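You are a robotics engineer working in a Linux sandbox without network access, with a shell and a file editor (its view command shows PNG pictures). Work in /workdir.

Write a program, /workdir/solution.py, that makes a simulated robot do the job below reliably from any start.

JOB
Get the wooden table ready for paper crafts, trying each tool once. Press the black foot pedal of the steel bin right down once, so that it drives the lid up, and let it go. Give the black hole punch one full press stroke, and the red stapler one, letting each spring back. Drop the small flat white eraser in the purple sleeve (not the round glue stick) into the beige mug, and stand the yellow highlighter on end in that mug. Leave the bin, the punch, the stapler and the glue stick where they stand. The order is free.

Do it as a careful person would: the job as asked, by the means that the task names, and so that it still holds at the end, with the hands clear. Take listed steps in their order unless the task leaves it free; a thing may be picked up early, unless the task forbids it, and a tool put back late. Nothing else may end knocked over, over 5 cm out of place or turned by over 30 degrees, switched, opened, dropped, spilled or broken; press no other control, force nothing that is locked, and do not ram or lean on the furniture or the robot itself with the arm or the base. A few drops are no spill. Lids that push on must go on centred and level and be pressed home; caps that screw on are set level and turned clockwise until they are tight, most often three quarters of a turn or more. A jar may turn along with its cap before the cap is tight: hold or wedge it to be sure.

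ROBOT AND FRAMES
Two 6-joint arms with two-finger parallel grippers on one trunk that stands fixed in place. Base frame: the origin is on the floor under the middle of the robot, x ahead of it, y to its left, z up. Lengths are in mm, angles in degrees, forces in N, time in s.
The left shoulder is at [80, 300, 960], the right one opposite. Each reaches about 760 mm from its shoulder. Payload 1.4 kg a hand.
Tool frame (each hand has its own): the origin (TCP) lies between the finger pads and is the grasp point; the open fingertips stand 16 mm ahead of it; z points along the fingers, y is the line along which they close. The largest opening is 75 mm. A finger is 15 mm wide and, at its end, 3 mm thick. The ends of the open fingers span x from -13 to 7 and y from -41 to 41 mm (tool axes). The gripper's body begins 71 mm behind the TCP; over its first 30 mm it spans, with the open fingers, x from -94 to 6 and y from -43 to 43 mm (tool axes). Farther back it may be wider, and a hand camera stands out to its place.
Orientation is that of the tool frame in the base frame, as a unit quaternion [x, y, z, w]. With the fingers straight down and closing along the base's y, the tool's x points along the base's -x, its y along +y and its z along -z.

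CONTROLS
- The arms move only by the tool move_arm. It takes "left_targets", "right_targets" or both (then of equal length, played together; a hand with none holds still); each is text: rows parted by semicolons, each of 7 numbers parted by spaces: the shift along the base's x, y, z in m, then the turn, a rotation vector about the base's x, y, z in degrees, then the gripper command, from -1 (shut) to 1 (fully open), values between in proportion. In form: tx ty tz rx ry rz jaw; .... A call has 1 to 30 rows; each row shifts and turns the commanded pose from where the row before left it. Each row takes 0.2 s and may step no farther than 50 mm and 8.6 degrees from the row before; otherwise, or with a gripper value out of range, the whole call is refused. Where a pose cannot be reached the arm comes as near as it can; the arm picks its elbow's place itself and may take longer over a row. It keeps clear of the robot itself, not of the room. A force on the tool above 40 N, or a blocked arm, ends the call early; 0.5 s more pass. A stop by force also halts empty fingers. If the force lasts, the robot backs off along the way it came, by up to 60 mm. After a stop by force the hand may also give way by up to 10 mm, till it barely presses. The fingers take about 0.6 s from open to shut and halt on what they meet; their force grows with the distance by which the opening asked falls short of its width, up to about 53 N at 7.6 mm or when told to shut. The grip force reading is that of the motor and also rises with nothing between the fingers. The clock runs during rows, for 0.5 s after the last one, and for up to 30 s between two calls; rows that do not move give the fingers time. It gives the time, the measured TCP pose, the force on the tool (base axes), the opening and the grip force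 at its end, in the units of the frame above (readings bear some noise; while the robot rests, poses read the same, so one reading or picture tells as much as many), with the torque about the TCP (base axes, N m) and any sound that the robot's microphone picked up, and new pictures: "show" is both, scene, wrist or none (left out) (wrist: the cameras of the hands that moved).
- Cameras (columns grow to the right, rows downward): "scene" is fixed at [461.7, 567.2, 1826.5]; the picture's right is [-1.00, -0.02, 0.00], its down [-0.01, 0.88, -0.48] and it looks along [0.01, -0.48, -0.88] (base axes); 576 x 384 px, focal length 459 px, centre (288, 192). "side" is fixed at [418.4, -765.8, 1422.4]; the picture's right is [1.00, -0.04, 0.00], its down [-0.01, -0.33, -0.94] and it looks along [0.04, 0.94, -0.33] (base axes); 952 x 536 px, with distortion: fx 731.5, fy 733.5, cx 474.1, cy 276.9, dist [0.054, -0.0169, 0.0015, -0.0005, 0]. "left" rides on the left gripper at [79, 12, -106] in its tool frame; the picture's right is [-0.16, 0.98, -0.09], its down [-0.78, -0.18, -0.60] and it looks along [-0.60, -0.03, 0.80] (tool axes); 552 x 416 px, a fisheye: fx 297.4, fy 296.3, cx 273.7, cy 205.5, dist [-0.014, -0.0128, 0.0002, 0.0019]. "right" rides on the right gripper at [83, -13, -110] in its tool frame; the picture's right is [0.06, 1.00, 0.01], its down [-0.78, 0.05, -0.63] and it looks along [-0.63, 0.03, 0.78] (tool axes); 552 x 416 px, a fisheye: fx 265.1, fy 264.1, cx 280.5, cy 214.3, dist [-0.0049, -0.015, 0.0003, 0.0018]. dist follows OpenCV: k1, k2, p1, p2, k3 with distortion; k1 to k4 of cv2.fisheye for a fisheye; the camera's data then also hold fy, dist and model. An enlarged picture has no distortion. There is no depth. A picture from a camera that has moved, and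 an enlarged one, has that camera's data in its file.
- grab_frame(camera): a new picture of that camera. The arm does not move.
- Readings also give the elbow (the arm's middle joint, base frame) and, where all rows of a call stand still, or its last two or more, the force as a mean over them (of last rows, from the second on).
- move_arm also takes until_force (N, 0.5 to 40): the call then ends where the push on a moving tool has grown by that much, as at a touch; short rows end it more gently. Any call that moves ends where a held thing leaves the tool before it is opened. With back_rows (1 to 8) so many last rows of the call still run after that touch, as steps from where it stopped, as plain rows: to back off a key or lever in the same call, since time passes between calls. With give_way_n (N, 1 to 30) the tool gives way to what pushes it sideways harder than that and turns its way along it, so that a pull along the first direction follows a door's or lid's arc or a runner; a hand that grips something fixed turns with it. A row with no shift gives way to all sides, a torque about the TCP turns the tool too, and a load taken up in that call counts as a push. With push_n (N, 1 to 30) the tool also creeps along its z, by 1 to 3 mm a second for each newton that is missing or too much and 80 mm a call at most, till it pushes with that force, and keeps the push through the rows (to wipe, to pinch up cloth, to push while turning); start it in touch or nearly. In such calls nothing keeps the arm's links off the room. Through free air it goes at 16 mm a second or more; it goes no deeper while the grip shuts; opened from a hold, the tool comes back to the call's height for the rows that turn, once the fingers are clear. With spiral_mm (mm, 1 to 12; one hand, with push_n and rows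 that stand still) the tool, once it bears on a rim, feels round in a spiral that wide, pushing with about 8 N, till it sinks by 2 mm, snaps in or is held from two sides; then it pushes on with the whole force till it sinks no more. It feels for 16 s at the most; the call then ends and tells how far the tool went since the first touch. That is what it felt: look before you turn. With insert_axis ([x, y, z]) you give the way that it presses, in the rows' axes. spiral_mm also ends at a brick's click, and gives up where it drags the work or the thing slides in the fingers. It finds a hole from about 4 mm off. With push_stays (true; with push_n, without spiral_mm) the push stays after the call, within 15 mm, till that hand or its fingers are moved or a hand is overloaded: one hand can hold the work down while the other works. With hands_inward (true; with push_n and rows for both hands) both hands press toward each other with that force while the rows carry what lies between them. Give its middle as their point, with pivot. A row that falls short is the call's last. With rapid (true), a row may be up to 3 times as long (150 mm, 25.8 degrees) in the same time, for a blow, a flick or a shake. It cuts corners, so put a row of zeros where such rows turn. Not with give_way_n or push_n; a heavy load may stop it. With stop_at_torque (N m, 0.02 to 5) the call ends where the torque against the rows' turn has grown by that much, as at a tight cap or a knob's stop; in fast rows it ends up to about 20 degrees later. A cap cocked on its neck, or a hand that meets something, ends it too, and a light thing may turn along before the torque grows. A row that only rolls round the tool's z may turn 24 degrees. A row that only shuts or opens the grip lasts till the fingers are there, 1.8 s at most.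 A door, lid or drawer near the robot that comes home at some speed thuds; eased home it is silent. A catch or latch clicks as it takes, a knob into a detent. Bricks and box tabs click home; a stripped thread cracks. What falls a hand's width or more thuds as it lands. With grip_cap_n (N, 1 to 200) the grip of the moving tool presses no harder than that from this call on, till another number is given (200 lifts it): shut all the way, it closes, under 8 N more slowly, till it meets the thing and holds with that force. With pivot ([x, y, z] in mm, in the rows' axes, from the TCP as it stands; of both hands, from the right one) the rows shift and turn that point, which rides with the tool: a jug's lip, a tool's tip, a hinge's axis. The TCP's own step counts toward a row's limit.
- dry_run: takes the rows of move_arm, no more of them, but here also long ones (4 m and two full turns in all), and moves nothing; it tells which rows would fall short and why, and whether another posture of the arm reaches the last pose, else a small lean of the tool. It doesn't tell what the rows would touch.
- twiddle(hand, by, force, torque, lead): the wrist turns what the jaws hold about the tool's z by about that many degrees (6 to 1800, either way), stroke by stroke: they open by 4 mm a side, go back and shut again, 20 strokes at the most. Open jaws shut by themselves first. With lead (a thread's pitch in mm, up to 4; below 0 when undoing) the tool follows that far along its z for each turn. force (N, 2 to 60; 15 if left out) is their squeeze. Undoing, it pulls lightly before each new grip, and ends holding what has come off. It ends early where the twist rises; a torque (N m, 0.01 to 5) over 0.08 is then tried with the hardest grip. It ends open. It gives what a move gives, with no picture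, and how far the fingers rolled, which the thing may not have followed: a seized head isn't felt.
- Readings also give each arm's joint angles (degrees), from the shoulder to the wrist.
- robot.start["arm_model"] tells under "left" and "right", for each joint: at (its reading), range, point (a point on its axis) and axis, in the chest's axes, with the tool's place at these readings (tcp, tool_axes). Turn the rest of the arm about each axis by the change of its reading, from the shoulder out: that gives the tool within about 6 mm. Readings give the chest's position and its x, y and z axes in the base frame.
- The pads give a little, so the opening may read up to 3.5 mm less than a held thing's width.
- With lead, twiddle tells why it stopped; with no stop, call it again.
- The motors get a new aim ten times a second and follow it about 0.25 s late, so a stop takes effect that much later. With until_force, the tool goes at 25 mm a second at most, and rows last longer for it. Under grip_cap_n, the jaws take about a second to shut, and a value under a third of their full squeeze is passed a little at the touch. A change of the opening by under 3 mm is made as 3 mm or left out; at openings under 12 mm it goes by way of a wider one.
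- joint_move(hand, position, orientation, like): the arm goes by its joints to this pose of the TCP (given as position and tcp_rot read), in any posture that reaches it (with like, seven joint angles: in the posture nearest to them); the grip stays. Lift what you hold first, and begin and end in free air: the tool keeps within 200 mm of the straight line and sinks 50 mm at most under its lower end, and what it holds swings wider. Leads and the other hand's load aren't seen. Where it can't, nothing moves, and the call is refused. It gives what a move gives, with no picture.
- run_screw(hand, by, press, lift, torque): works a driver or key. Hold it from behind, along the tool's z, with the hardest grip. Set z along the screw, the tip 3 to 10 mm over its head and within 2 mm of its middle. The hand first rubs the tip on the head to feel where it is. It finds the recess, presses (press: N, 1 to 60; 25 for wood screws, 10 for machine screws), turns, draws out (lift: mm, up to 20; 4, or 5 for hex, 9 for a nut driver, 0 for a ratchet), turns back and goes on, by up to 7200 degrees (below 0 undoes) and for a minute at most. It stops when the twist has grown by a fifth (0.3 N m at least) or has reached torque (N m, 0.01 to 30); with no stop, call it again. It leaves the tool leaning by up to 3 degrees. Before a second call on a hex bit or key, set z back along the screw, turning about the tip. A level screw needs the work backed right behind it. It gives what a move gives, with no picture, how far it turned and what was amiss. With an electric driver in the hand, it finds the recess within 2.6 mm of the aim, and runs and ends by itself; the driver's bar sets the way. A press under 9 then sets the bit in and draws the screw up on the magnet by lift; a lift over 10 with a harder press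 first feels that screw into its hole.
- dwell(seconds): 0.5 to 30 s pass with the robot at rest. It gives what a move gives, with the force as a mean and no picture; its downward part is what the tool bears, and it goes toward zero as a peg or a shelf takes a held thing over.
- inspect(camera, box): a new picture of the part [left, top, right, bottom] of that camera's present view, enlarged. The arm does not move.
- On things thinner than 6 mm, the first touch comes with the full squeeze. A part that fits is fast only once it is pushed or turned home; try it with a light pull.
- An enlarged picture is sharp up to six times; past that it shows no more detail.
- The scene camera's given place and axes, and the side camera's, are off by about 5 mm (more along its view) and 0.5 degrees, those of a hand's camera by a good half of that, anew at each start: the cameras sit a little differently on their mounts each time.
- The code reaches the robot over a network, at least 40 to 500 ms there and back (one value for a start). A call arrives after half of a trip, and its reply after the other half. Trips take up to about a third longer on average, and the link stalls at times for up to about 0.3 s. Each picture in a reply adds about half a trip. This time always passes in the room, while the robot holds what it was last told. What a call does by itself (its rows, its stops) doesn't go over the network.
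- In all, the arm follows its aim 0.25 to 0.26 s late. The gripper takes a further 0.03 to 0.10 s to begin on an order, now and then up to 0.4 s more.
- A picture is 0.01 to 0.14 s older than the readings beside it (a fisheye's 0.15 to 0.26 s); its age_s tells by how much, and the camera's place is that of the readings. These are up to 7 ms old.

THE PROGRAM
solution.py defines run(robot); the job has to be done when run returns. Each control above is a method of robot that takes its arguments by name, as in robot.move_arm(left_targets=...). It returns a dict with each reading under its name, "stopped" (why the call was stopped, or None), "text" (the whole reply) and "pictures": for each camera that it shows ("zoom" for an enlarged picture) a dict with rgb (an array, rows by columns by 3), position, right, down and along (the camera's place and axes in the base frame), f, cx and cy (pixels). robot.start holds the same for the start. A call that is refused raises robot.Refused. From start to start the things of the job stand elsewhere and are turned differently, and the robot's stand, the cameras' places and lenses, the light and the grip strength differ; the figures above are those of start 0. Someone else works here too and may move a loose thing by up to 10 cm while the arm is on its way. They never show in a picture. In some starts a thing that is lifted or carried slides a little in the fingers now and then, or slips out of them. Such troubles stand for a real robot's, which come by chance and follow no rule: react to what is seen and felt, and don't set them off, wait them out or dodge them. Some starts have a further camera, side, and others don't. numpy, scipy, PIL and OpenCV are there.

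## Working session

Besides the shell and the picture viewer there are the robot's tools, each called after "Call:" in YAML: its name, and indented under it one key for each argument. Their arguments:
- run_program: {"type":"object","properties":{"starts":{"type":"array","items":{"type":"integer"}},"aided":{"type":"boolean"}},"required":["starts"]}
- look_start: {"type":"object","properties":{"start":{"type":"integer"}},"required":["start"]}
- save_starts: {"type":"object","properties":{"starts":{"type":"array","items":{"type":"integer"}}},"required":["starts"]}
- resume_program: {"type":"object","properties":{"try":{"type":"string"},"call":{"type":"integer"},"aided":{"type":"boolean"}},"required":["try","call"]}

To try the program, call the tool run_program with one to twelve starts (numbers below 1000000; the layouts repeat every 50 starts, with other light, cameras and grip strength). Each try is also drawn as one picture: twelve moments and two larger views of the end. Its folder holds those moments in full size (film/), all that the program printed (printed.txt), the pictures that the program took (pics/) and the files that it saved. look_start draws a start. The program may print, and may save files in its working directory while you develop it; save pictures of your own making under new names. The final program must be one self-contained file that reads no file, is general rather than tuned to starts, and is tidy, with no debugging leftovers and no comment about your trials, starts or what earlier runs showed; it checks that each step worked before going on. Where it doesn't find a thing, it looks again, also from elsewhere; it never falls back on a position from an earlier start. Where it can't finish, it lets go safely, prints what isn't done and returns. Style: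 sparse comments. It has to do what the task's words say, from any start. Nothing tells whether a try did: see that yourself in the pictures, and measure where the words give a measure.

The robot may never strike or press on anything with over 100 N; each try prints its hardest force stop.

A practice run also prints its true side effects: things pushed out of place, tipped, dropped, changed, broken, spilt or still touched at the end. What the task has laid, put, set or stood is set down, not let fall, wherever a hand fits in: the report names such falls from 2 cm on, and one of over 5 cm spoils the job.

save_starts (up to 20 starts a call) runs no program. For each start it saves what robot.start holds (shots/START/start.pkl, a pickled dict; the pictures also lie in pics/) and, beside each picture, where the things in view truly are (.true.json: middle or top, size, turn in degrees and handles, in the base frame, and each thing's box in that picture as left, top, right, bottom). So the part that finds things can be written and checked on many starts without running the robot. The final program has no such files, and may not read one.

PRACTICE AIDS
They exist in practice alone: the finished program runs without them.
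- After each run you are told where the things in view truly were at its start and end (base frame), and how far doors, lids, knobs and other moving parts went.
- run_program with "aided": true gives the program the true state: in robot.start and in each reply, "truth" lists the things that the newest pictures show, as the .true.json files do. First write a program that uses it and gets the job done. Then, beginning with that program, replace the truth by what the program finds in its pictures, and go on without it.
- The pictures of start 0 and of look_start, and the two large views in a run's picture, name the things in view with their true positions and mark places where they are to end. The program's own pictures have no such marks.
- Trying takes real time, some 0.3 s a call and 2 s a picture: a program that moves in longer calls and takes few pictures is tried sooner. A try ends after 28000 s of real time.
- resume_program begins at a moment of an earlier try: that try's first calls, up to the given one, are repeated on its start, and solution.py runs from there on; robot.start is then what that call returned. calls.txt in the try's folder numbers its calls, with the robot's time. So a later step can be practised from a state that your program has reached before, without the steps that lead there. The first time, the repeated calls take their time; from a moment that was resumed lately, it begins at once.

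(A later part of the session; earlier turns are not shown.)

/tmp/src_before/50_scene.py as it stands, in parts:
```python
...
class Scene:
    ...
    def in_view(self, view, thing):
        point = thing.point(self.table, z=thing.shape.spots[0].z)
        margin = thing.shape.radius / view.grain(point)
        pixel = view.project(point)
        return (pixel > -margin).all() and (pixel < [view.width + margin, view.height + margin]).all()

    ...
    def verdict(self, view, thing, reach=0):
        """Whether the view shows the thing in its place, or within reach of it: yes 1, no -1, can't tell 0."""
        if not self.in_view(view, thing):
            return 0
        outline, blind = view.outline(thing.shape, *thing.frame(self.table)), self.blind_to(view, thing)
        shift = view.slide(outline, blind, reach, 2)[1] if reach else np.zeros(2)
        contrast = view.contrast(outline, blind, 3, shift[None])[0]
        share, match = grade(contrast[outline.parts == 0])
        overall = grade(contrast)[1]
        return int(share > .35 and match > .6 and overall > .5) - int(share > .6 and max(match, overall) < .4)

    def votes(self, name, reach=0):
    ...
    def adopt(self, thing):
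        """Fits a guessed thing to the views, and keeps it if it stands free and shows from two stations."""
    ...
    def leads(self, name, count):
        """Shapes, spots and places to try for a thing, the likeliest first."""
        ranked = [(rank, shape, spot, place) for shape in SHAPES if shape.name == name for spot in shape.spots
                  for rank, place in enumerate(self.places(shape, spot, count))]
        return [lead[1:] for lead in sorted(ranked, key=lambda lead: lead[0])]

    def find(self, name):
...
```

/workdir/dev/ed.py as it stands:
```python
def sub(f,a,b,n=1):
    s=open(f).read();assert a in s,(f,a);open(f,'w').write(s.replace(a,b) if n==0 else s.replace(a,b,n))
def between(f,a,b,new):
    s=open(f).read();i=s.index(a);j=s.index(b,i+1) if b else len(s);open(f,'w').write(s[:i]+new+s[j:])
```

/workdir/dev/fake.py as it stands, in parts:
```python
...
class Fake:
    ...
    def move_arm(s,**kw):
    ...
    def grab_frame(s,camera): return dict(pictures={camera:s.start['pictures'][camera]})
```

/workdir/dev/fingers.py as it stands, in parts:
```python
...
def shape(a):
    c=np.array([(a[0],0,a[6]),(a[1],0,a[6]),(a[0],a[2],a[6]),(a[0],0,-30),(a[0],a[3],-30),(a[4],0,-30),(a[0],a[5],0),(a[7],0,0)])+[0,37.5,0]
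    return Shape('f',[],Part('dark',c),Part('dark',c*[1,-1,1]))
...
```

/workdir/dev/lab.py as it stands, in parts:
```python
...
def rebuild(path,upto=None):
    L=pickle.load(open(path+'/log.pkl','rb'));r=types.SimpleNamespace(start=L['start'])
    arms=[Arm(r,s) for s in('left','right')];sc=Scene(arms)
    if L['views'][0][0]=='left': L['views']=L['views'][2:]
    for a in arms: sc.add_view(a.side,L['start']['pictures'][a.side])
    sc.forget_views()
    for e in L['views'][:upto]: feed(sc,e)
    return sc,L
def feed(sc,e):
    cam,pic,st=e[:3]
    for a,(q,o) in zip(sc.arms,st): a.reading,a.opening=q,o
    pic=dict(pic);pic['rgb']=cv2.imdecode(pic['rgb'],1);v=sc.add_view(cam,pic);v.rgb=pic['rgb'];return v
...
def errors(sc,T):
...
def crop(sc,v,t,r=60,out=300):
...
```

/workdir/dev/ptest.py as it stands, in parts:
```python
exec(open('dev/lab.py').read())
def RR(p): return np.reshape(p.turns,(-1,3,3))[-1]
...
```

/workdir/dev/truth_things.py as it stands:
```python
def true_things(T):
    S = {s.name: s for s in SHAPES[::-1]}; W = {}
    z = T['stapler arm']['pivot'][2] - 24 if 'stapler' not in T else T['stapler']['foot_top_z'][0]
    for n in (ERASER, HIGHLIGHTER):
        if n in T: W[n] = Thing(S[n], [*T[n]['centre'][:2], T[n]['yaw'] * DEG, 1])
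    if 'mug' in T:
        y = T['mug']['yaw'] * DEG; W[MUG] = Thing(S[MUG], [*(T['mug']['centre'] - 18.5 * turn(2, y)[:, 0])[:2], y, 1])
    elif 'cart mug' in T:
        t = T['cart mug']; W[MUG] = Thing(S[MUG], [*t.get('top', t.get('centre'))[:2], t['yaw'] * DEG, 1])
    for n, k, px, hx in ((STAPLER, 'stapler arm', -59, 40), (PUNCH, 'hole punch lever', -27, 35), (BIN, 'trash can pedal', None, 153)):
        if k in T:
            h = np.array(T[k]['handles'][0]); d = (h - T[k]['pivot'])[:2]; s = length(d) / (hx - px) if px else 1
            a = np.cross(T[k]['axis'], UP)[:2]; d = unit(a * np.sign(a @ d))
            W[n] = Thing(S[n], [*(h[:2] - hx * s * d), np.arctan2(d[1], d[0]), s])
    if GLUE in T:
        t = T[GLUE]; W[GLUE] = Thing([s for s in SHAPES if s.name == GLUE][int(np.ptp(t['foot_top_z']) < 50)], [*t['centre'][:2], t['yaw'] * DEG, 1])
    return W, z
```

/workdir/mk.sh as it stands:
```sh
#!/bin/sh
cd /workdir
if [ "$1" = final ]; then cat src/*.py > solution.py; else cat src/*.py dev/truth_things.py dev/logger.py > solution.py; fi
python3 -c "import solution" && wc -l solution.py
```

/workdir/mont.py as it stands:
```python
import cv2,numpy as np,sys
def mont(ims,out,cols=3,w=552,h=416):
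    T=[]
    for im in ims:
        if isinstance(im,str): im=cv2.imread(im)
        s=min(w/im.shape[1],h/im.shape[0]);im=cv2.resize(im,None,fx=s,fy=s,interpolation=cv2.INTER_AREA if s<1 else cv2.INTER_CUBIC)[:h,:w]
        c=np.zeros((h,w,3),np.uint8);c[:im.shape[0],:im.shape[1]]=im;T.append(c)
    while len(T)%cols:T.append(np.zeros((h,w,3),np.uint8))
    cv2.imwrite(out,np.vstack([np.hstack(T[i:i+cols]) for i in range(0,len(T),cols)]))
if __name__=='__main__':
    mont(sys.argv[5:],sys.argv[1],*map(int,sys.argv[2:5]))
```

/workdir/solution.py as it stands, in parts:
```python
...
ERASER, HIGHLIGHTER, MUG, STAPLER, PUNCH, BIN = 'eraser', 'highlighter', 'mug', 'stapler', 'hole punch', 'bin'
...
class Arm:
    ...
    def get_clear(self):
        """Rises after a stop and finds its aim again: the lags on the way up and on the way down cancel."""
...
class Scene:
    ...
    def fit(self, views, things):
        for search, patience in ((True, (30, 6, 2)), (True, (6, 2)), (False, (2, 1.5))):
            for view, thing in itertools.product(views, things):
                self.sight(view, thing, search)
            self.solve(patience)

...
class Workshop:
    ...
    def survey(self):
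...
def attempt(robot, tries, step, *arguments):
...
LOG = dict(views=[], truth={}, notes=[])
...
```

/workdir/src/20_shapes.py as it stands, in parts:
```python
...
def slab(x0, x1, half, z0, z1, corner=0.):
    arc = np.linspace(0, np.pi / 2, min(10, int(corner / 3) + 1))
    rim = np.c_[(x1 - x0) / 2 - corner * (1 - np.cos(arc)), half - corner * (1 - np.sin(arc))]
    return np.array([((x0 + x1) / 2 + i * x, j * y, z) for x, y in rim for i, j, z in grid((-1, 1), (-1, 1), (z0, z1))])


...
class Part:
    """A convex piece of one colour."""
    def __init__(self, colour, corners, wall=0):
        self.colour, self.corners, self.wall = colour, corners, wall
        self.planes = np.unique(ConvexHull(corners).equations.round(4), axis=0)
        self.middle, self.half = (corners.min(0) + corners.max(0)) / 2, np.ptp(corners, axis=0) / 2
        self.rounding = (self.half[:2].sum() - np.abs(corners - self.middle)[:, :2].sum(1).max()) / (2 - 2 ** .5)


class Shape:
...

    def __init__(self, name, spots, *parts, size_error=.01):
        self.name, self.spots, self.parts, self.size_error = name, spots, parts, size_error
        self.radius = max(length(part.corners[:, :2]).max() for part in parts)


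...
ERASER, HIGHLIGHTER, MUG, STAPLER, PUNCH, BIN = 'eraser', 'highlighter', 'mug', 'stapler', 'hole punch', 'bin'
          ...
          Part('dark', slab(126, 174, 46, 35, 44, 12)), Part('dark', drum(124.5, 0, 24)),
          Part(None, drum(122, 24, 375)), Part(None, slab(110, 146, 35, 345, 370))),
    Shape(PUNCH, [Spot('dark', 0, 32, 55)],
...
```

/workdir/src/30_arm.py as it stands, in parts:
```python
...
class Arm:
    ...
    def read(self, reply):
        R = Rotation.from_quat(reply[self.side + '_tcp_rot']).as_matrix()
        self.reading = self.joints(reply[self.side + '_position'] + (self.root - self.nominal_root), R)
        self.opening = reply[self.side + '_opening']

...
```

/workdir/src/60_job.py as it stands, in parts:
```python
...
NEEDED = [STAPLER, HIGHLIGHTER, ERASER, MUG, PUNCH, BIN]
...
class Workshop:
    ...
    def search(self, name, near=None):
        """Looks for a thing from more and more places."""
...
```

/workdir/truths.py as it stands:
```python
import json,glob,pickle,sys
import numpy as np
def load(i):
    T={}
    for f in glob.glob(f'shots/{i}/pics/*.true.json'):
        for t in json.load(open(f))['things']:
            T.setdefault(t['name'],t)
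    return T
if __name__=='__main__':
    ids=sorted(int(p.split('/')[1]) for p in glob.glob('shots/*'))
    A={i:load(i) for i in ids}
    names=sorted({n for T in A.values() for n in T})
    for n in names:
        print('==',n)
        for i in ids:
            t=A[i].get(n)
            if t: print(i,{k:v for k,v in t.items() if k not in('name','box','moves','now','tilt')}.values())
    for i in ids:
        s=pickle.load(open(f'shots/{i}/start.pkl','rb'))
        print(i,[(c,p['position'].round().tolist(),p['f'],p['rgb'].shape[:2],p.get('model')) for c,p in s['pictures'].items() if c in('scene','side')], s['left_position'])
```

```bash
cd /workdir && python3 - <<'E'
import glob,re,os
for d in sorted(glob.glob('runs/0[23][05-8]_*')):
    if not os.path.exists(d+'/notes.txt'): continue
    L=open(d+'/notes.txt').read()
    m=re.search(r'\[(\d+)\|\d+\] depths bin',L)
    if not m: continue
    C=[float(l.split()[1]) for l in open(d+'/calls.txt')]
    t=C[int(m[1])-1]
    for f in glob.glob(d+'/film/*'):
        s=int(re.search(r'_(\d+)s\.png',f)[1])
        if t-1<=s<=t+1.5: print(f)
E
cat > /tmp/b.py <<'E'
exec(open('dev/lab.py').read())
ims=[]
for r,n in (('030_start261',16),('030_start283',12)):
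    sc,L=rebuild('runs/'+r,n)
    for k in NEEDED: sc.find(k)
    sc.fit(sc.views,sc.things.values())
    print(r,errors(sc,L['views'][0][3]))
    t=sc.things[BIN]
    for v in sc.views:
        if sc.in_view(v,t): ims.append(crop(sc,v,t,220,260))
while len(ims)%6: ims.append(ims[0]*0)
cv2.imwrite('view/bin30.png',np.vstack([np.hstack(ims[i:i+6]) for i in range(0,len(ims),6)]))
E
python3 /tmp/b.py
```

```text
runs/026_start168/film/04_71s.png
runs/028_start208/film/03_71s.png
runs/028_start210/film/04_74s.png
runs/028_start214/film/03_68s.png
runs/030_start254/film/03_69s.png
runs/030_start272/film/03_65s.png
030_start261 z-0 stap+12(-1,0,-0) high+12(-1,1,-0) eras+8(-1,-0,-0) mug+9(-1,0,1) hole+9(-3,-0,-0) bin:NONE glue:NONE napk:NONETraceback (most recent call last):
  File "/tmp/b.py", line 8, in <module>
    t=sc.things[BIN]
      ~~~~~~~~~^^^^^
KeyError: 'bin'
```

View /workdir/view/bin30.png

```text
The path /workdir/view/bin30.png does not exist. Please provide a valid path.
```

```bash
cd /workdir && cat > /tmp/b.py <<'E'
exec(open('dev/lab.py').read())
ims=[]
for r,n in (('030_start261',16),('030_start283',12)):
    sc,L=rebuild('runs/'+r,n)
    for k in NEEDED: sc.find(k)
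    T=L['views'][-1][3]
    if BIN not in sc.things:
        print([(p,s.ring) for _,s,p in sc.leads(BIN,3)])
        t=true_things(T)[0][BIN];print(t.place,sc.adopt(t));sc.things[BIN]=t
    sc.fit(sc.views,sc.things.values())
    print(r,errors(sc,L['views'][0][3]))
    t=sc.things[BIN]
    for v in sc.views:
        if sc.in_view(v,t): ims.append(crop(sc,v,t,220,260))
while len(ims)%6: ims.append(ims[0]*0)
cv2.imwrite('view/bin30.png',np.vstack([np.hstack(ims[i:i+6]) for i in range(0,len(ims),6)]))
E
python3 /tmp/b.py
```

```text
[(array([750., -96.]), 124), (array([622., -16.]), 0), (array([ 518., -148.]), 124), (array([ 590., -112.]), 0), (array([ 550., -228.]), 124), (array([834., 308.]), 0)]
[ 751.1 -100.7    2.2    1. ] False
030_start261 z-1 stap+12(-0,1,-0) high+12(0,1,-0) eras+8(-0,1,-0) mug+9(-0,0,1) hole+8(-3,0,-0) bin+1(0,1,1) glue:NONE napk:NONE
030_start283 z+0 stap+7(4,0,1) high+9(1,1,0) eras+7(3,-0,0) mug+7-1(3,0,2) hole+7(2,1,0) bin+3(5,-0,0) glue:NONE napk:NONE
```

View /workdir/view/bin30.png

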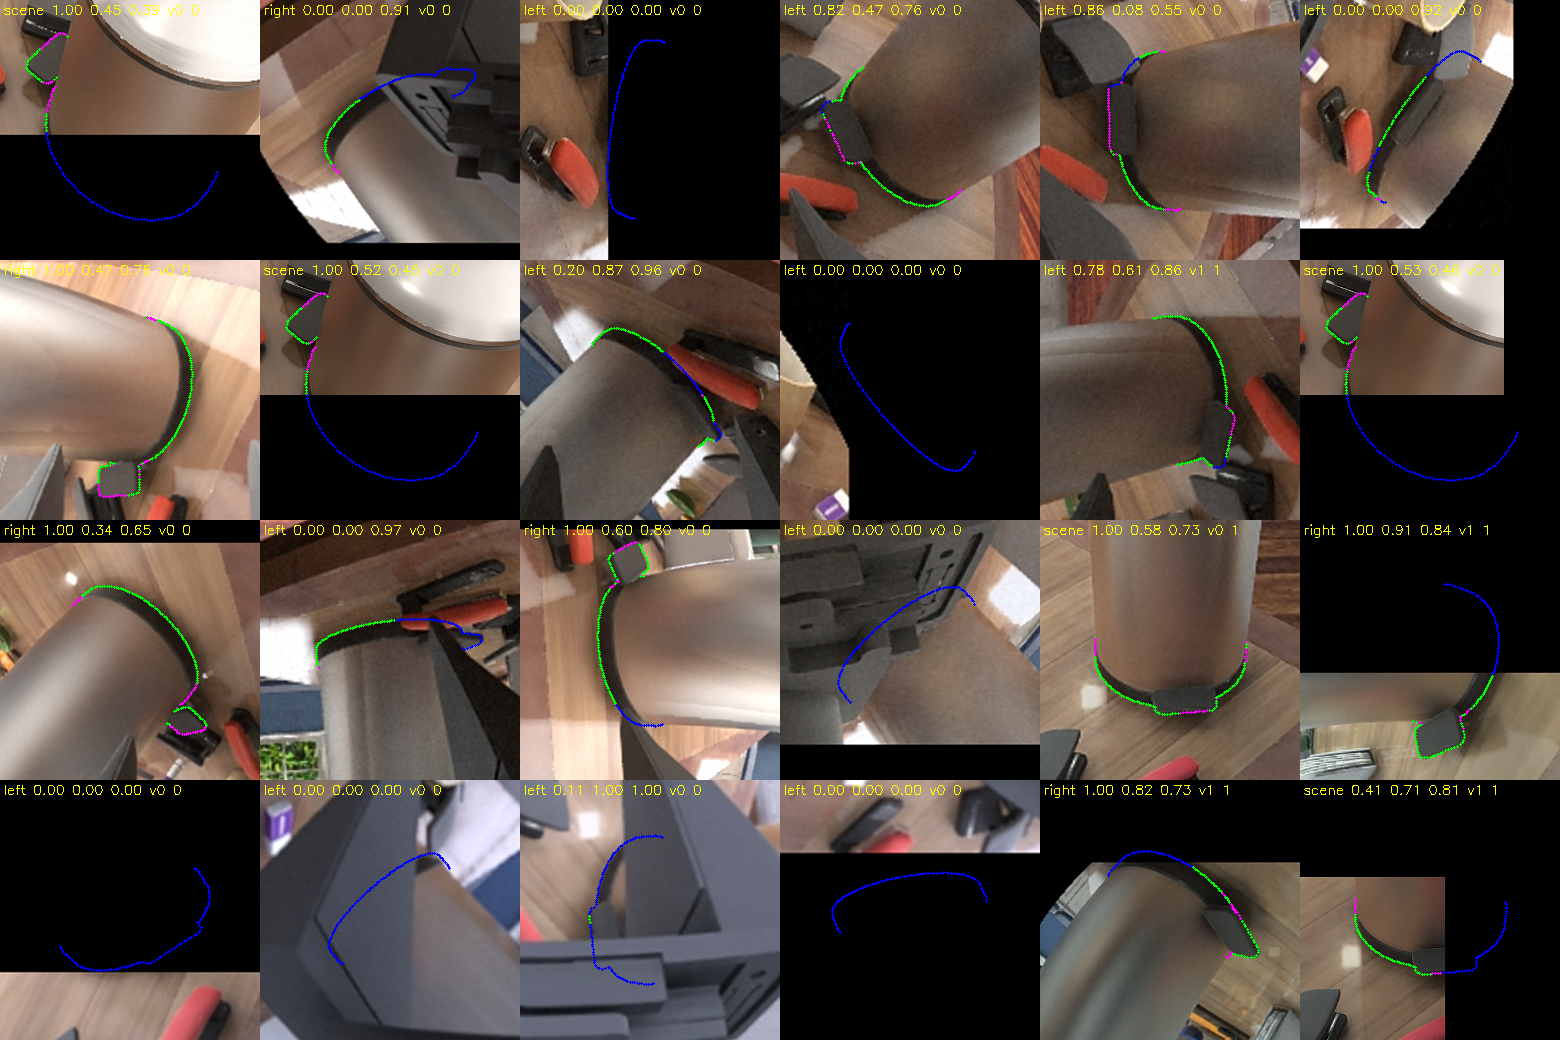

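View /workdir/runs/030_start254/film/03_69s.png

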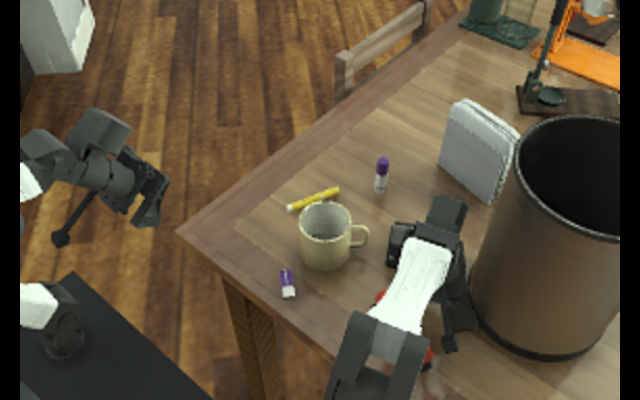

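```bash
cd /workdir && python3 - <<'E'
exec(open('/workdir/dev/ed.py').read())
f='src/20_shapes.py'
sub(f,"""    def __init__(self, name, spots, *parts, size_error=.01):
        self.name, self.spots, self.parts, self.size_error = name, spots, parts, size_error
""","""    def __init__(self, name, spots, *parts, size_error=.01, faintest=.6):
        self.name, self.spots, self.parts, self.size_error, self.faintest = name, spots, parts, size_error, faintest
""")
sub(f,"Part(None, slab(110, 146, 35, 345, 370))),","Part(None, slab(110, 146, 35, 345, 370)), faintest=.44),")
f='src/50_scene.py'
sub(f,"""        return int(share > .35 and match > .6 and overall > .5) - int(share > .6 and max(match, overall) < .4)
""","""        there = share > .35 and match > thing.shape.faintest and overall > max(.5, 1.1 - match)
        return int(there) - int(share > .6 and max(match, overall) < .4)
""")
E
awk 'length>120' src/*.py
cat > dev/survey.py <<'E'
exec(open('dev/lab.py').read())
for r in sys.argv[1:]:
    if not os.path.exists(r+'/log.pkl'): continue
    sc,L=rebuild(r,0);V=L['views'];n=max(i for i,v in enumerate(V) if not v[5])+1
    for e in V[:n]:
        if e[0]!='side': feed(sc,e)
    for k in NEEDED: sc.find(k)
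    sc.fit(sc.views,sc.things.values())
    T=dict(V[-1][3]);T.update(V[n][3])
    s=errors(sc,T).split(' glue')[0]
    print(r[5:],s if '!!' in s or 'NONE' in s else s.split()[-1],flush=True)
E
(timeout 560 python3 dev/survey.py runs/030_* runs/026_* runs/024_* > /tmp/s1.txt 2>&1 &) ; timeout 560 python3 dev/survey.py runs/028_* runs/025_* runs/022_* > /tmp/s2.txt 2>&1; sleep 5; cat /tmp/s1.txt /tmp/s2.txt | tr '\n' ';'
```

```text
030_start251 bin+5(3,1,-1);030_start252 bin+4(-1,1,-0);030_start254 bin+4(4,0,1);030_start256 bin+2(-2,1,-0);030_start261 z-2 stap+4(-1,2,0) high+6(-1,2,-0) eras+4(-1,2,0) mug+6(-1,2,-1) hole+2(-3,2,-0) bin:NONE;030_start262 bin+2(-1,3,-1);030_start266 bin+4(-1,1,0);030_start269 bin+2(1,0,-1);030_start272 bin+5(-1,-0,-1);030_start274 bin+2(2,-3,-1);030_start277 bin+3(-1,0,-1);030_start283 bin+2(6,-0,1);026_start159 bin+3(-2,1,-1);026_start168 bin+3(-2,-4,-1);026_start171 bin+4(5,0,-0);026_start175 bin+5(-1,-0,0);026_start178 bin+4(4,-5,-1);026_start179 bin+5(2,-2,-0);026_start181 bin+2(-1,-2,-1);026_start182 bin+5(2,2,-0);026_start183 bin+3(-1,-3,-0);026_start184 bin+3(-3,3,1);026_start185 bin+3(-1,-2,-1);026_start187 bin+5(-1,5,1);024_start151 bin+3(1,-1,-2);024_start152 bin+4(-2,-2,-0);024_start154 bin+4(2,3,1);024_start155 bin+3(3,2,0);024_start156 bin+3(-3,-0,-0);024_start157 bin+3(-2,-0,-0);024_start158 bin+3(-1,0,-1);024_start159 bin+3(-2,1,-1);024_start160 bin+4(0,-3,-0);024_start161 bin+3(0,1,1);024_start162 z+2 stap+3(1,3,1) high+3(-3,1,-0) eras+5(1,2,2) mug+4(-1,3,1) hole+2(-3,4,0) bin:NONE;024_start163 bin+2(1,-10,-1);028_start200 z-1 stap+4(-1,1,-0) high+5(-1,0,1) eras+4(-1,1,1) mug:NONE hole+4(-3,1,-0) bin+4(-0,3,1);028_start203 z-2 stap+4(5,-2,0) high+6(3,-3,0) eras+5(4,-3,1) mug+5(4,-2,0) hole+3(4,-3,-0) bin:NONE;028_start205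 bin+3(2,2,0);028_start208 bin+4(-1,1,-1);028_start210 z-1 stap+5(1,-0,0) high+3(1,-0,-0) eras+5(1,1,-1) mug+4(2,-1,-0) hole+3(-0,-1,-0) bin:NONE;028_start213 bin+3(3,-7,-1);028_start214 bin+4(4,1,1);028_start220 bin+3(5,-4,-2);028_start223 bin+2(1,1,1);028_start229 bin+2(2,-0,-1);028_start230 bin+3(3,-3,-1);028_start236 z+3 stap+5(4,2,0) high+4(3,1,-0) eras+5(3,1,0) mug:NONE hole+4(3,1,-0) bin+5(5,-0,-1);025_start165 bin+3(2,-2,-0);025_start166 bin+4(2,-4,0);025_start167 bin+3(-3,-1,-0);025_start168 bin+3(-2,-4,-1);025_start169 bin+3(-1,-2,-1);025_start171 bin+4(5,1,-0);025_start172 bin+2(-2,4,-1);025_start174 bin+3(3,-4,-1);025_start175 bin+5(-1,-0,0);025_start176 bin+4(7,1,-1);025_start177 bin+3(0,0,0);025_start207 bin+3(-2,-3,-1);022_start51 bin+2(-1,-1,-0);022_start53 bin+2(1,-3,-1);022_start62 z+2 stap+3(1,0,-0) high+3(2,2,-0) eras+5(2,1,-0) mug+4(2,1,-0) hole+3(-0,0,-0) bin:NONE;022_start64 bin+2(-0,-1,-0);022_start70 bin+2(3,-3,-1);022_start80 bin+2(3,-1,-2);022_start82 bin+3(0,-4,-0);022_start83 bin+4(2,-5,-0);022_start84 bin+5(1,-0,0);022_start85 bin+3(-3,-2,-1);022_start86 bin+5(6,2,-0);022_start87 bin+5(-2,2,0);
```

```bash
cd /workdir && ./mk.sh final && grep -nE "truth|pickle|open\(|LOG|note\(" solution.py; python3 -m pyflakes solution.py 2>&1 | head; grep -n "#" solution.py
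```

```text
1474 solution.py
python3.13: No module named pyflakes
76:# Shapes: the origin lies on the table; x points to the handle, the pedal or the free end.
162:# Arms. The joints are azimuth, shoulder, elbow, and the wrist's pitch, yaw and roll.
175:# The hand as balls (x, y, z, radius) in the tool frame; a finger's y counts from its pad.
371:# Pictures.
524:# What is known of the table and the things on it.
877:# Choosing how the hands go about each step.
935:    # The lower finger stays where it meets the table, so it starts near the thing and the upper one rakes it in.
1104:# The job.
1135:    # Looking.
1296:    # Acting.
1347:                # An arm that stays farther behind its aim counts as blocked, so the last push is a brief one.
```

Call:
run_program:
  starts: [311,333,312,329]

```text
start 311: the program ran to its end; ended at 238 s after 144 calls; force stops 0; side effects: none; picture: runs/031_start311/film.png
truly, at the start (base frame, mm): trash can pedal middle [663.0, 21.0, 938.0], turned to -0.0 degrees (shut 0.0, open 6.0); hole punch lever middle [695.0, 108.0, 955.0], turned to -0.0 degrees (shut 0.0, open 16.0); stapler arm middle [546.0, 48.0, 937.0], turned to -0.0 degrees (shut 0.0, open 9.0); eraser middle [488.0, 182.0, 904.0], turned -55.0 degrees; cart mug top [593.0, 256.0, 904.0], turned 38.0 degrees; highlighter middle [562.0, 407.0, 907.0], turned -122.0 degrees; mug middle [608.0, 267.0, 949.0], turned 38.0 degrees; stapler middle [545.0, 50.0, 913.0], turned -71.0 degrees; trash can middle [752.0, -100.0, 1071.0], turned -144.0 degrees; hole punch middle [700.0, 116.0, 917.0], turned -31.0 degrees
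truly, at the end (base frame, mm): trash can pedal middle [663.0, 21.0, 938.0], turned to -0.0 degrees (shut 0.0, open 6.0); hole punch lever middle [695.0, 108.0, 955.0], turned to -0.0 degrees (shut 0.0, open 16.0); stapler arm middle [546.0, 48.0, 937.0], turned to -0.0 degrees (shut 0.0, open 9.0); eraser middle [598.0, 253.0, 909.0], turned 7.0 degrees; cart mug top [593.0, 256.0, 904.0], turned 38.0 degrees; highlighter middle [596.0, 284.0, 965.0], turned -8.0 degrees; mug middle [608.0, 267.0, 949.0], turned 38.0 degrees; stapler middle [545.0, 50.0, 913.0], turned -71.0 degrees
truly, parts that move: trash can pedal turns from 0 (shut) to 6 (open) degrees: -0 at the start, -0 to 6.5 on the way, -0 at the end; hole punch lever turns from 0 (shut) to 16 (open) degrees: -0 at the start, -0 to 16 on the way, -0 at the end; stapler arm turns from 0 (shut) to 9 (open) degrees: -0 at the start, -0 to 9 on the way, -0 at the end; trash can lid turns from 0 (shut) to 94 (open) degrees: -0 at the start, -0 to 10 on the way, -0 at the end
Done.

start 333: the program ran to its end; ended at 230 s after 147 calls; force stops 0; side effects: none; picture: runs/031_start333/film.png
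truly, at the start (base frame, mm): trash can pedal middle [569.0, -222.0, 939.0], turned to -0.0 degrees (shut 0.0, open 6.0); hole punch lever middle [638.0, -1.0, 954.0], turned to -0.0 degrees (shut 0.0, open 16.0); stapler arm middle [495.0, -68.0, 939.0], turned to -0.0 degrees (shut 0.0, open 9.0); eraser middle [435.0, 66.0, 906.0], turned -87.0 degrees; cart mug top [542.0, 220.0, 905.0], turned 43.0 degrees; highlighter middle [489.0, 351.0, 909.0], turned -30.0 degrees; stapler middle [495.0, -67.0, 915.0], turned -97.0 degrees; mug middle [555.0, 233.0, 950.0], turned 43.0 degrees; trash can middle [677.0, -327.0, 1073.0], turned -134.0 degrees; hole punch middle [647.0, 3.0, 918.0], turned -67.0 degrees
truly, at the end (base frame, mm): trash can pedal middle [569.0, -222.0, 939.0], turned to -0.0 degrees (shut 0.0, open 6.0); hole punch lever middle [638.0, -1.0, 954.0], turned to -0.0 degrees (shut 0.0, open 16.0); stapler arm middle [495.0, -68.0, 939.0], turned to -0.0 degrees (shut 0.0, open 9.0); eraser middle [542.0, 219.0, 911.0], turned -10.0 degrees; cart mug top [542.0, 220.0, 905.0], turned 43.0 degrees; highlighter middle [538.0, 216.0, 959.0], turned 66.0 degrees; mug middle [555.0, 233.0, 950.0], turned 43.0 degrees; stapler middle [496.0, -67.0, 915.0], turned -97.0 degrees; trash can middle [677.0, -327.0, 1073.0], turned -134.0 degrees; trash can lid middle [676.0, -326.0, 1263.0], turned to -0.0 degrees (shut 0.0, open 94.0)
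truly, parts that move: trash can pedal turns from 0 (shut) to 6 (open) degrees: -0 at the start, -0 to 6.5 on the way, -0 at the end; hole punch lever turns from 0 (shut) to 16 (open) degrees: -0 at the start, -0 to 16 on the way, -0 at the end; stapler arm turns from 0 (shut) to 9 (open) degrees: -0 at the start, -0 to 9 on the way, -0 at the end; trash can lid turns from 0 (shut) to 94 (open) degrees: -0 at the start, -0 to 30.1 on the way, -0 at the end
Done.

start 312: the program ran to its end; ended at 218 s after 159 calls; force stops 0; side effects: none; picture: runs/031_start312/film.png
truly, at the start (base frame, mm): trash can pedal middle [618.0, 372.0, 945.0], turned to -0.0 degrees (shut 0.0, open 6.0); hole punch lever middle [423.0, 691.0, 962.0], turned to -0.0 degrees (shut 0.0, open 16.0); stapler arm middle [366.0, 529.0, 946.0], turned to -0.0 degrees (shut 0.0, open 9.0); eraser middle [260.0, 600.0, 911.0], turned -85.0 degrees; highlighter middle [48.0, 852.0, 914.0], turned 14.0 degrees; stapler middle [364.0, 530.0, 921.0], turned -13.0 degrees; trash can middle [603.0, 522.0, 1078.0], turned 6.0 degrees; hole punch middle [433.0, 693.0, 924.0], turned -79.0 degrees
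truly, at the end (base frame, mm): trash can pedal middle [618.0, 372.0, 945.0], turned to -0.0 degrees (shut 0.0, open 6.0); hole punch lever middle [423.0, 691.0, 962.0], turned to -0.0 degrees (shut 0.0, open 16.0); stapler arm middle [366.0, 529.0, 946.0], turned to -0.0 degrees (shut 0.0, open 9.0); eraser middle [259.0, 821.0, 916.0], turned -74.0 degrees; cart mug top [251.0, 813.0, 911.0], turned 162.0 degrees; highlighter middle [244.0, 805.0, 972.0], turned 141.0 degrees; stapler middle [364.0, 530.0, 921.0], turned -13.0 degrees; trash can middle [603.0, 522.0, 1078.0], turned 6.0 degrees; hole punch middle [433.0, 693.0, 924.0], turned -79.0 degrees; trash can lid middle [603.0, 521.0, 1269.0], turned to -0.0 degrees (shut 0.0, open 94.0)
truly, parts that move: trash can pedal turns from 0 (shut) to 6 (open) degrees: -0 at the start, -0 to 6.5 on the way, -0 at the end; hole punch lever turns from 0 (shut) to 16 (open) degrees: -0 at the start, -0 to 16 on the way, -0 at the end; stapler arm turns from 0 (shut) to 9 (open) degrees: -0 at the start, -0 to 9 on the way, -0 at the end; trash can lid turns from 0 (shut) to 94 (open) degrees: -0 at the start, -0 to 26.7 on the way, -0 at the end
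the left arm stopped in row 6 (left hand): the held thing left the tool; the commanded pose is now the measured one
Done.

start 329: the program ran to its end; ended at 367 s after 235 calls; force stops 0; side effects: none; picture: runs/031_start329/film.png
truly, at the start (base frame, mm): trash can pedal middle [600.0, -344.0, 948.0], turned to -0.0 degrees (shut 0.0, open 6.0); hole punch lever middle [709.0, -78.0, 963.0], turned to -0.0 degrees (shut 0.0, open 16.0); stapler arm middle [560.0, -151.0, 948.0], turned to -0.0 degrees (shut 0.0, open 9.0); eraser middle [516.0, -8.0, 914.0], turned -63.0 degrees; cart mug top [576.0, 154.0, 914.0], turned 148.0 degrees; highlighter middle [673.0, 259.0, 917.0], turned -152.0 degrees; mug middle [561.0, 164.0, 959.0], turned 148.0 degrees; stapler middle [561.0, -150.0, 924.0], turned -105.0 degrees
truly, at the end (base frame, mm): trash can pedal middle [600.0, -344.0, 948.0], turned to -0.0 degrees (shut 0.0, open 6.0); hole punch lever middle [709.0, -78.0, 963.0], turned to -0.0 degrees (shut 0.0, open 16.0); stapler arm middle [560.0, -151.0, 948.0], turned to -0.0 degrees (shut 0.0, open 9.0); cart mug top [576.0, 154.0, 914.0], turned 148.0 degrees; highlighter middle [588.0, 177.0, 975.0], turned -178.0 degrees; stapler middle [561.0, -150.0, 924.0], turned -105.0 degrees; mug middle [561.0, 164.0, 959.0], turned 148.0 degrees
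truly, parts that move: trash can pedal turns from 0 (shut) to 6 (open) degrees: -0 at the start, -0 to 6.5 on the way, -0 at the end; hole punch lever turns from 0 (shut) to 16 (open) degrees: -0 at the start, -0 to 16 on the way, -0 at the end; stapler arm turns from 0 (shut) to 9 (open) degrees: -0 at the start, -0 to 9 on the way, -0 at the end; trash can lid turns from 0 (shut) to 94 (open) degrees: -0 at the start, -0 to 23.2 on the way, -0 at the end
the highlighter is not in the hand
the highlighter is not in the hand
the highlighter is not in the hand
Done.
```

View /workdir/runs/031_start329/film.png

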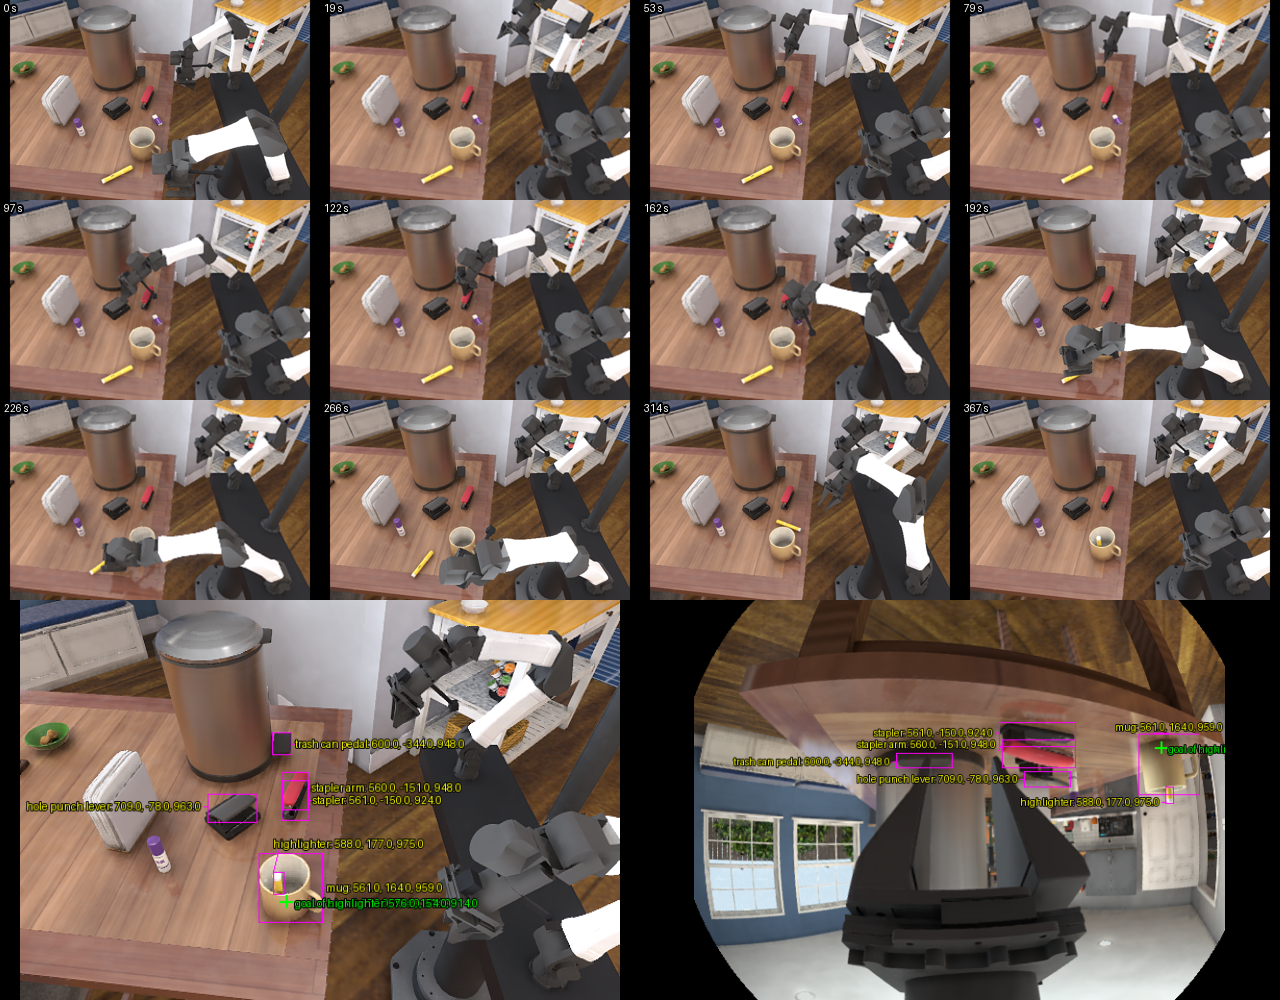

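```bash
cd /workdir && ls runs/031_start329/pics | grep png | tr '\n' ' '; cat mont.py | head -20
```

```text
000_left.png 000_right.png 000_scene.png 000_side.png 006_scene.png 007_side.png 011_right.png 014_right.png 018_right.png 024_left.png 027_left.png 032_right.png 033_scene.png 037_right.png 059_right.png 060_scene.png 067_right.png 084_right.png 085_scene.png 089_right.png 109_left.png 110_scene.png 114_left.png 124_left.png 125_scene.png 129_left.png 130_scene.png 135_left.png 139_left.png 140_scene.png 144_left.png 145_scene.png 146_side.png 150_left.png 151_scene.png 152_side.png 155_left.png 156_scene.png 162_left.png 173_left.png 174_scene.png 175_side.png 178_left.png 179_scene.png 185_left.png 196_left.png 197_scene.png 198_side.png 201_left.png 202_scene.png 208_left.png 228_left.png 229_scene.png 230_side.png 234_right.png 235_scene.png 239_right.png 246_right.png 247_scene.png 248_zoom.png 249_zoom.png 253_right.png 254_scene.png 259_right.png import cv2,numpy as np,sys
def mont(ims,out,cols=3,w=552,h=416):
    T=[]
    for im in ims:
        if isinstance(im,str): im=cv2.imread(im)
        s=min(w/im.shape[1],h/im.shape[0]);im=cv2.resize(im,None,fx=s,fy=s,interpolation=cv2.INTER_AREA if s<1 else cv2.INTER_CUBIC)[:h,:w]
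        c=np.zeros((h,w,3),np.uint8);c[:im.shape[0],:im.shape[1]]=im;T.append(c)
    while len(T)%cols:T.append(np.zeros((h,w,3),np.uint8))
    cv2.imwrite(out,np.vstack([np.hstack(T[i:i+cols]) for i in range(0,len(T),cols)]))
if __name__=='__main__':
    mont(sys.argv[5:],sys.argv[1],*map(int,sys.argv[2:5]))
```

```bash
cd /workdir && p=runs/031_start329/pics; python3 mont.py view/m329.png 5 330 250 $p/135_left.png $p/140_scene.png $p/144_left.png $p/145_scene.png $p/156_scene.png $p/162_left.png $p/174_scene.png $p/185_left.png $p/197_scene.png $p/208_left.png $p/229_scene.png $p/259_right.png; sed -n 128,185p runs/031_start329/calls.txt | awk '{printf "%s:%s:%s ",$1,$2,$4}'
```

```text
128:204.6:dwell 129:204.8:grab_frame 130:205.2:grab_frame 131:205.7:grab_frame 132:212.7:move_arm 133:214.0:dwell 134:214.2:grab_frame 135:214.8:grab_frame 136:216.5:move_arm 137:218.1:move_arm 138:219.2:move_arm 139:220.1:move_arm 140:221.0:move_arm 141:221.2:grab_frame 142:223.5:move_arm 143:224.6:move_arm 144:225.5:move_arm 145:226.3:move_arm 146:227.3:move_arm 147:230.0:move_arm 148:232.1:move_arm 149:235.5:move_arm 150:236.8:dwell 151:237.0:grab_frame 152:237.5:grab_frame 153:238.0:grab_frame 154:243.9:move_arm 155:245.2:dwell 156:245.4:grab_frame 157:245.9:grab_frame 158:247.6:move_arm 159:249.3:move_arm 160:250.4:move_arm 161:251.3:move_arm 162:252.2:move_arm 163:252.4:grab_frame 164:254.0:move_arm 165:255.1:move_arm 166:256.0:move_arm 167:256.9:move_arm 168:257.9:move_arm 169:260.4:move_arm 170:262.6:move_arm 171:264.3:move_arm 172:265.6:dwell 173:265.8:grab_frame 174:266.4:grab_frame 175:266.9:grab_frame 176:274.8:move_arm 177:276.1:dwell 178:276.3:grab_frame 179:276.9:grab_frame 180:278.7:move_arm 181:280.3:move_arm 182:281.6:move_arm 183:282.5:move_arm 184:283.4:move_arm 185:283.7:grab_frame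 
```

View /workdir/view/m329.png

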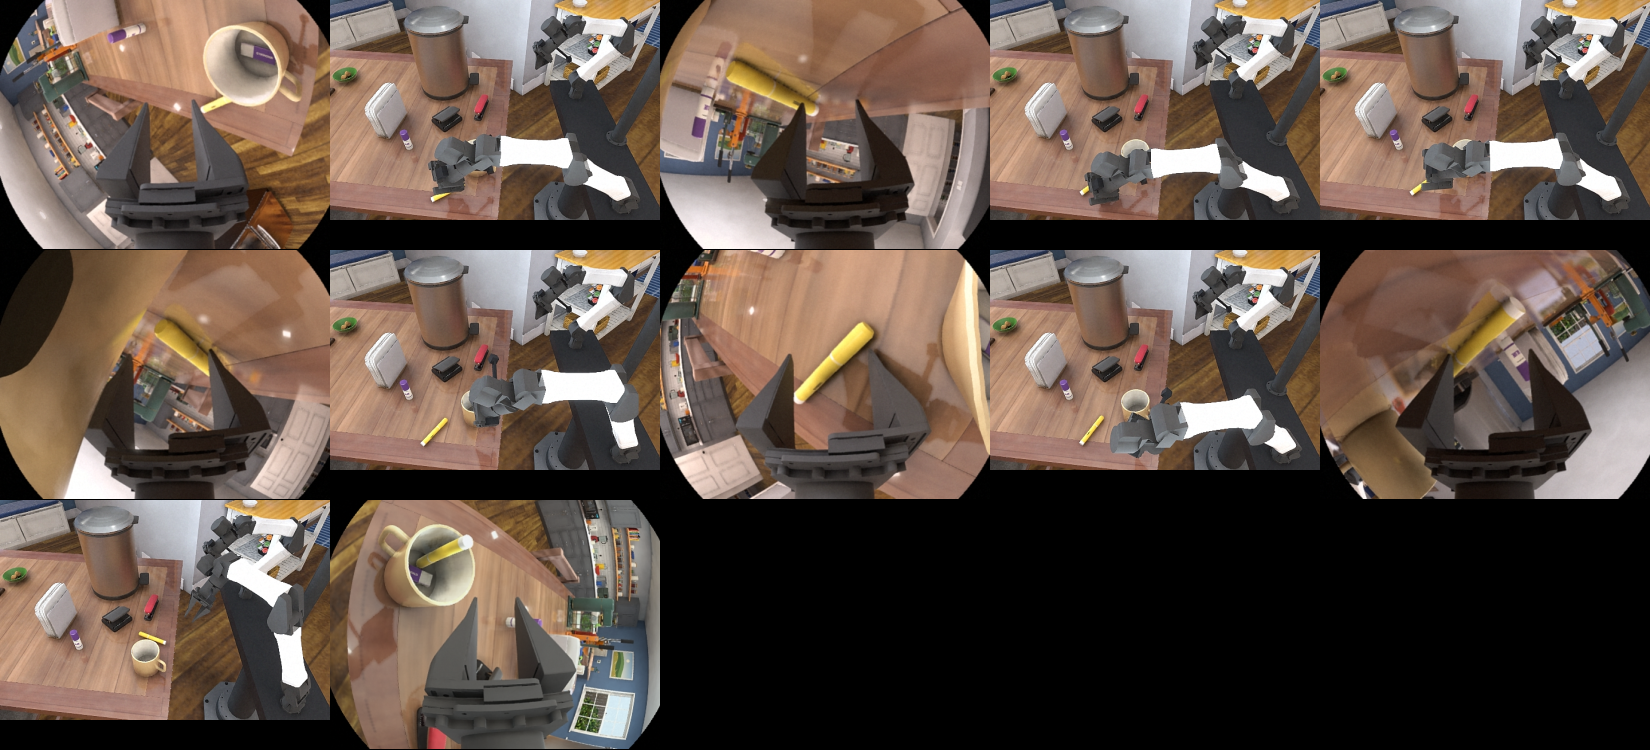

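```bash
cd /workdir && cp solution.py /tmp/final_v1.py && cat > dev/resume.py <<'E'

def _run(robot):
    shop = Workshop(robot)
    for arm in shop.arms: arm.get_clear()
    shop.survey()
    attempt(robot, 1, shop.take, HIGHLIGHTER, 65)
    robot.grab_frame(camera='scene')
    print('\n'.join(l[:150] for l in LOG['notes'][7:]))
_outer = run
def run(robot):
    row = '; '.join(['0 0 0 0 0 0 1'] * 4)
    start = dict(robot.move_arm(left_targets=row, right_targets=row))
    start['pictures'] = {c: robot.grab_frame(camera=c)['pictures'][c] for c in ('scene', 'side', 'left', 'right')}
    robot.start.clear(); robot.start.update(start)
    _outer(robot)
E
./mk.sh && cat dev/resume.py >> solution.py
```

```text
1574 solution.py
```

Call:
resume_program:
  try: "031_start329"
  call: 131
  aided: true

```text
start 329: the program ran to its end; ended at 369 s after 79 calls; force stops 0; side effects: none; picture: runs/032_start329/film.png
truly, at the start (base frame, mm): trash can pedal middle [600.0, -344.0, 948.0], turned to -0.0 degrees (shut 0.0, open 6.0); hole punch lever middle [709.0, -78.0, 963.0], turned to -0.0 degrees (shut 0.0, open 16.0); stapler arm middle [560.0, -151.0, 948.0], turned to -0.0 degrees (shut 0.0, open 9.0); eraser middle [516.0, -8.0, 914.0], turned -63.0 degrees; cart mug top [576.0, 154.0, 914.0], turned 148.0 degrees; highlighter middle [673.0, 259.0, 917.0], turned -152.0 degrees; mug middle [561.0, 164.0, 959.0], turned 148.0 degrees; stapler middle [561.0, -150.0, 924.0], turned -105.0 degrees
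truly, at the end (base frame, mm): trash can pedal middle [600.0, -344.0, 948.0], turned to -0.0 degrees (shut 0.0, open 6.0); hole punch lever middle [709.0, -78.0, 963.0], turned to -0.0 degrees (shut 0.0, open 16.0); stapler arm middle [560.0, -151.0, 948.0], turned to -0.0 degrees (shut 0.0, open 9.0); eraser middle [577.0, 155.0, 919.0], turned -16.0 degrees; cart mug top [576.0, 154.0, 914.0], turned 148.0 degrees; highlighter middle [740.0, 202.0, 917.0], turned -138.0 degrees; mug middle [561.0, 164.0, 959.0], turned 148.0 degrees; glue stick middle [853.0, 59.0, 958.0], turned -171.0 degrees; stapler middle [561.0, -150.0, 924.0], turned -105.0 degrees; hole punch middle [716.0, -85.0, 926.0], turned -135.0 degrees
truly, parts that move: trash can pedal turns from 0 (shut) to 6 (open) degrees: -0 at the start, -0 to 6.5 on the way, -0 at the end; hole punch lever turns from 0 (shut) to 16 (open) degrees: -0 at the start, -0 to 16 on the way, -0 at the end; stapler arm turns from 0 (shut) to 9 (open) degrees: -0 at the start, -0 to 9 on the way, -0 at the end; trash can lid turns from 0 (shut) to 94 (open) degrees: -0 at the start, -0 to 23.2 on the way, -0 at the end
the highlighter is not in the hand
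[34|11] find eraser False 
[37|12] find eraser False 
[42|15] find eraser False 
[45|16] find eraser False 
[48|17] find eraser False 
[51|18] find eraser False 
[51|18] find glue stick [854.3  59.7   2.6   1. ] err(1,1,3,-43)
[51|18] find napkin holder [954.4 -64.3   4.5   1. ] 
[55|20] in place highlighter True {'sta': 1, 'hig': 1, 'mug': 0, 'hol': 1, 'bin': 1, 'glu': 1, 'nap': 1} err(-1,2,1,0)
[55|20] plan highlighter left cost 244 tilt 48 bank -30 -40 False [ -2.1  59.9  40.6  34.5 -20.4 -22.7]
[56|20]    at [  5.6 -14.9  30. ] rot 0 lag 0 aimz -10 open 69.0 [-10.6, 0.7, -3.0] 
[57|20]    at [-1.4 -2.9 13.4] rot 1 lag 1 aimz -25 open 69.0 [-14.7, 1.1, 2.1] 
[58|20]    at [-1.8 -1.8 13.1] rot 1 lag 1 aimz -30 open 69.0 [-7.2, 2.6, 5.9] 
[59|20]    at [-1.7 -1.4 13.2] rot 1 lag 1 aimz -30 open 69.0 [-3.5, 1.4, 6.5] 
[60|20]    at [-1.6 -1.  13.2] rot 2 lag 2 aimz -30 open 69.0 [-4.9, 3.6, 6.7] 
[62|21]       truth highlighter [721.0, 224.0, 917.0] -> [741.0, 202.0, 917.0] -138.0 144
[62|21]    at [-2.3  6.6  9.2] rot 3 lag 3 aimz -26 open 50.7 [-7.1, 1.7, 1.9] 
[63|21]    at [-1.6  5.7  8.2] rot 4 lag 4 aimz -36 open 50.6 [-0.6, 1.6, 7.0] 
[64|21]    at [-1.5  4.6  8.6] rot 5 lag 5 aimz -37 open 50.6 [7.8, 0.3, 6.6] 
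[65|21]    at [-2.1  3.8  8.7] rot 6 lag 6 aimz -37 open 50.6 [6.9, -0.7, 4.1] 
[66|21]    at [-2.5  2.2  8.5] rot 7 lag 7 aimz -37 open 50.6 [13.0, -0.8, 4.7] 
[67|21]    at [ 4.8 -6.  -3.7] rot 4 lag 4 aimz -24 open 0.0 [-4.0, 0.1, 2.5] 
[68|21]    at [ 12.7 -26.9  43.7] rot 2 lag 2 aimz 11 open 0.0 [-0.3, -0.9, -2.6] 
[73|24] find highlighter [739.3 204.5   3.9   1. ] err(-1,3,1,0)
[73|24] TROUBLE the highlighter is not in the hand
```

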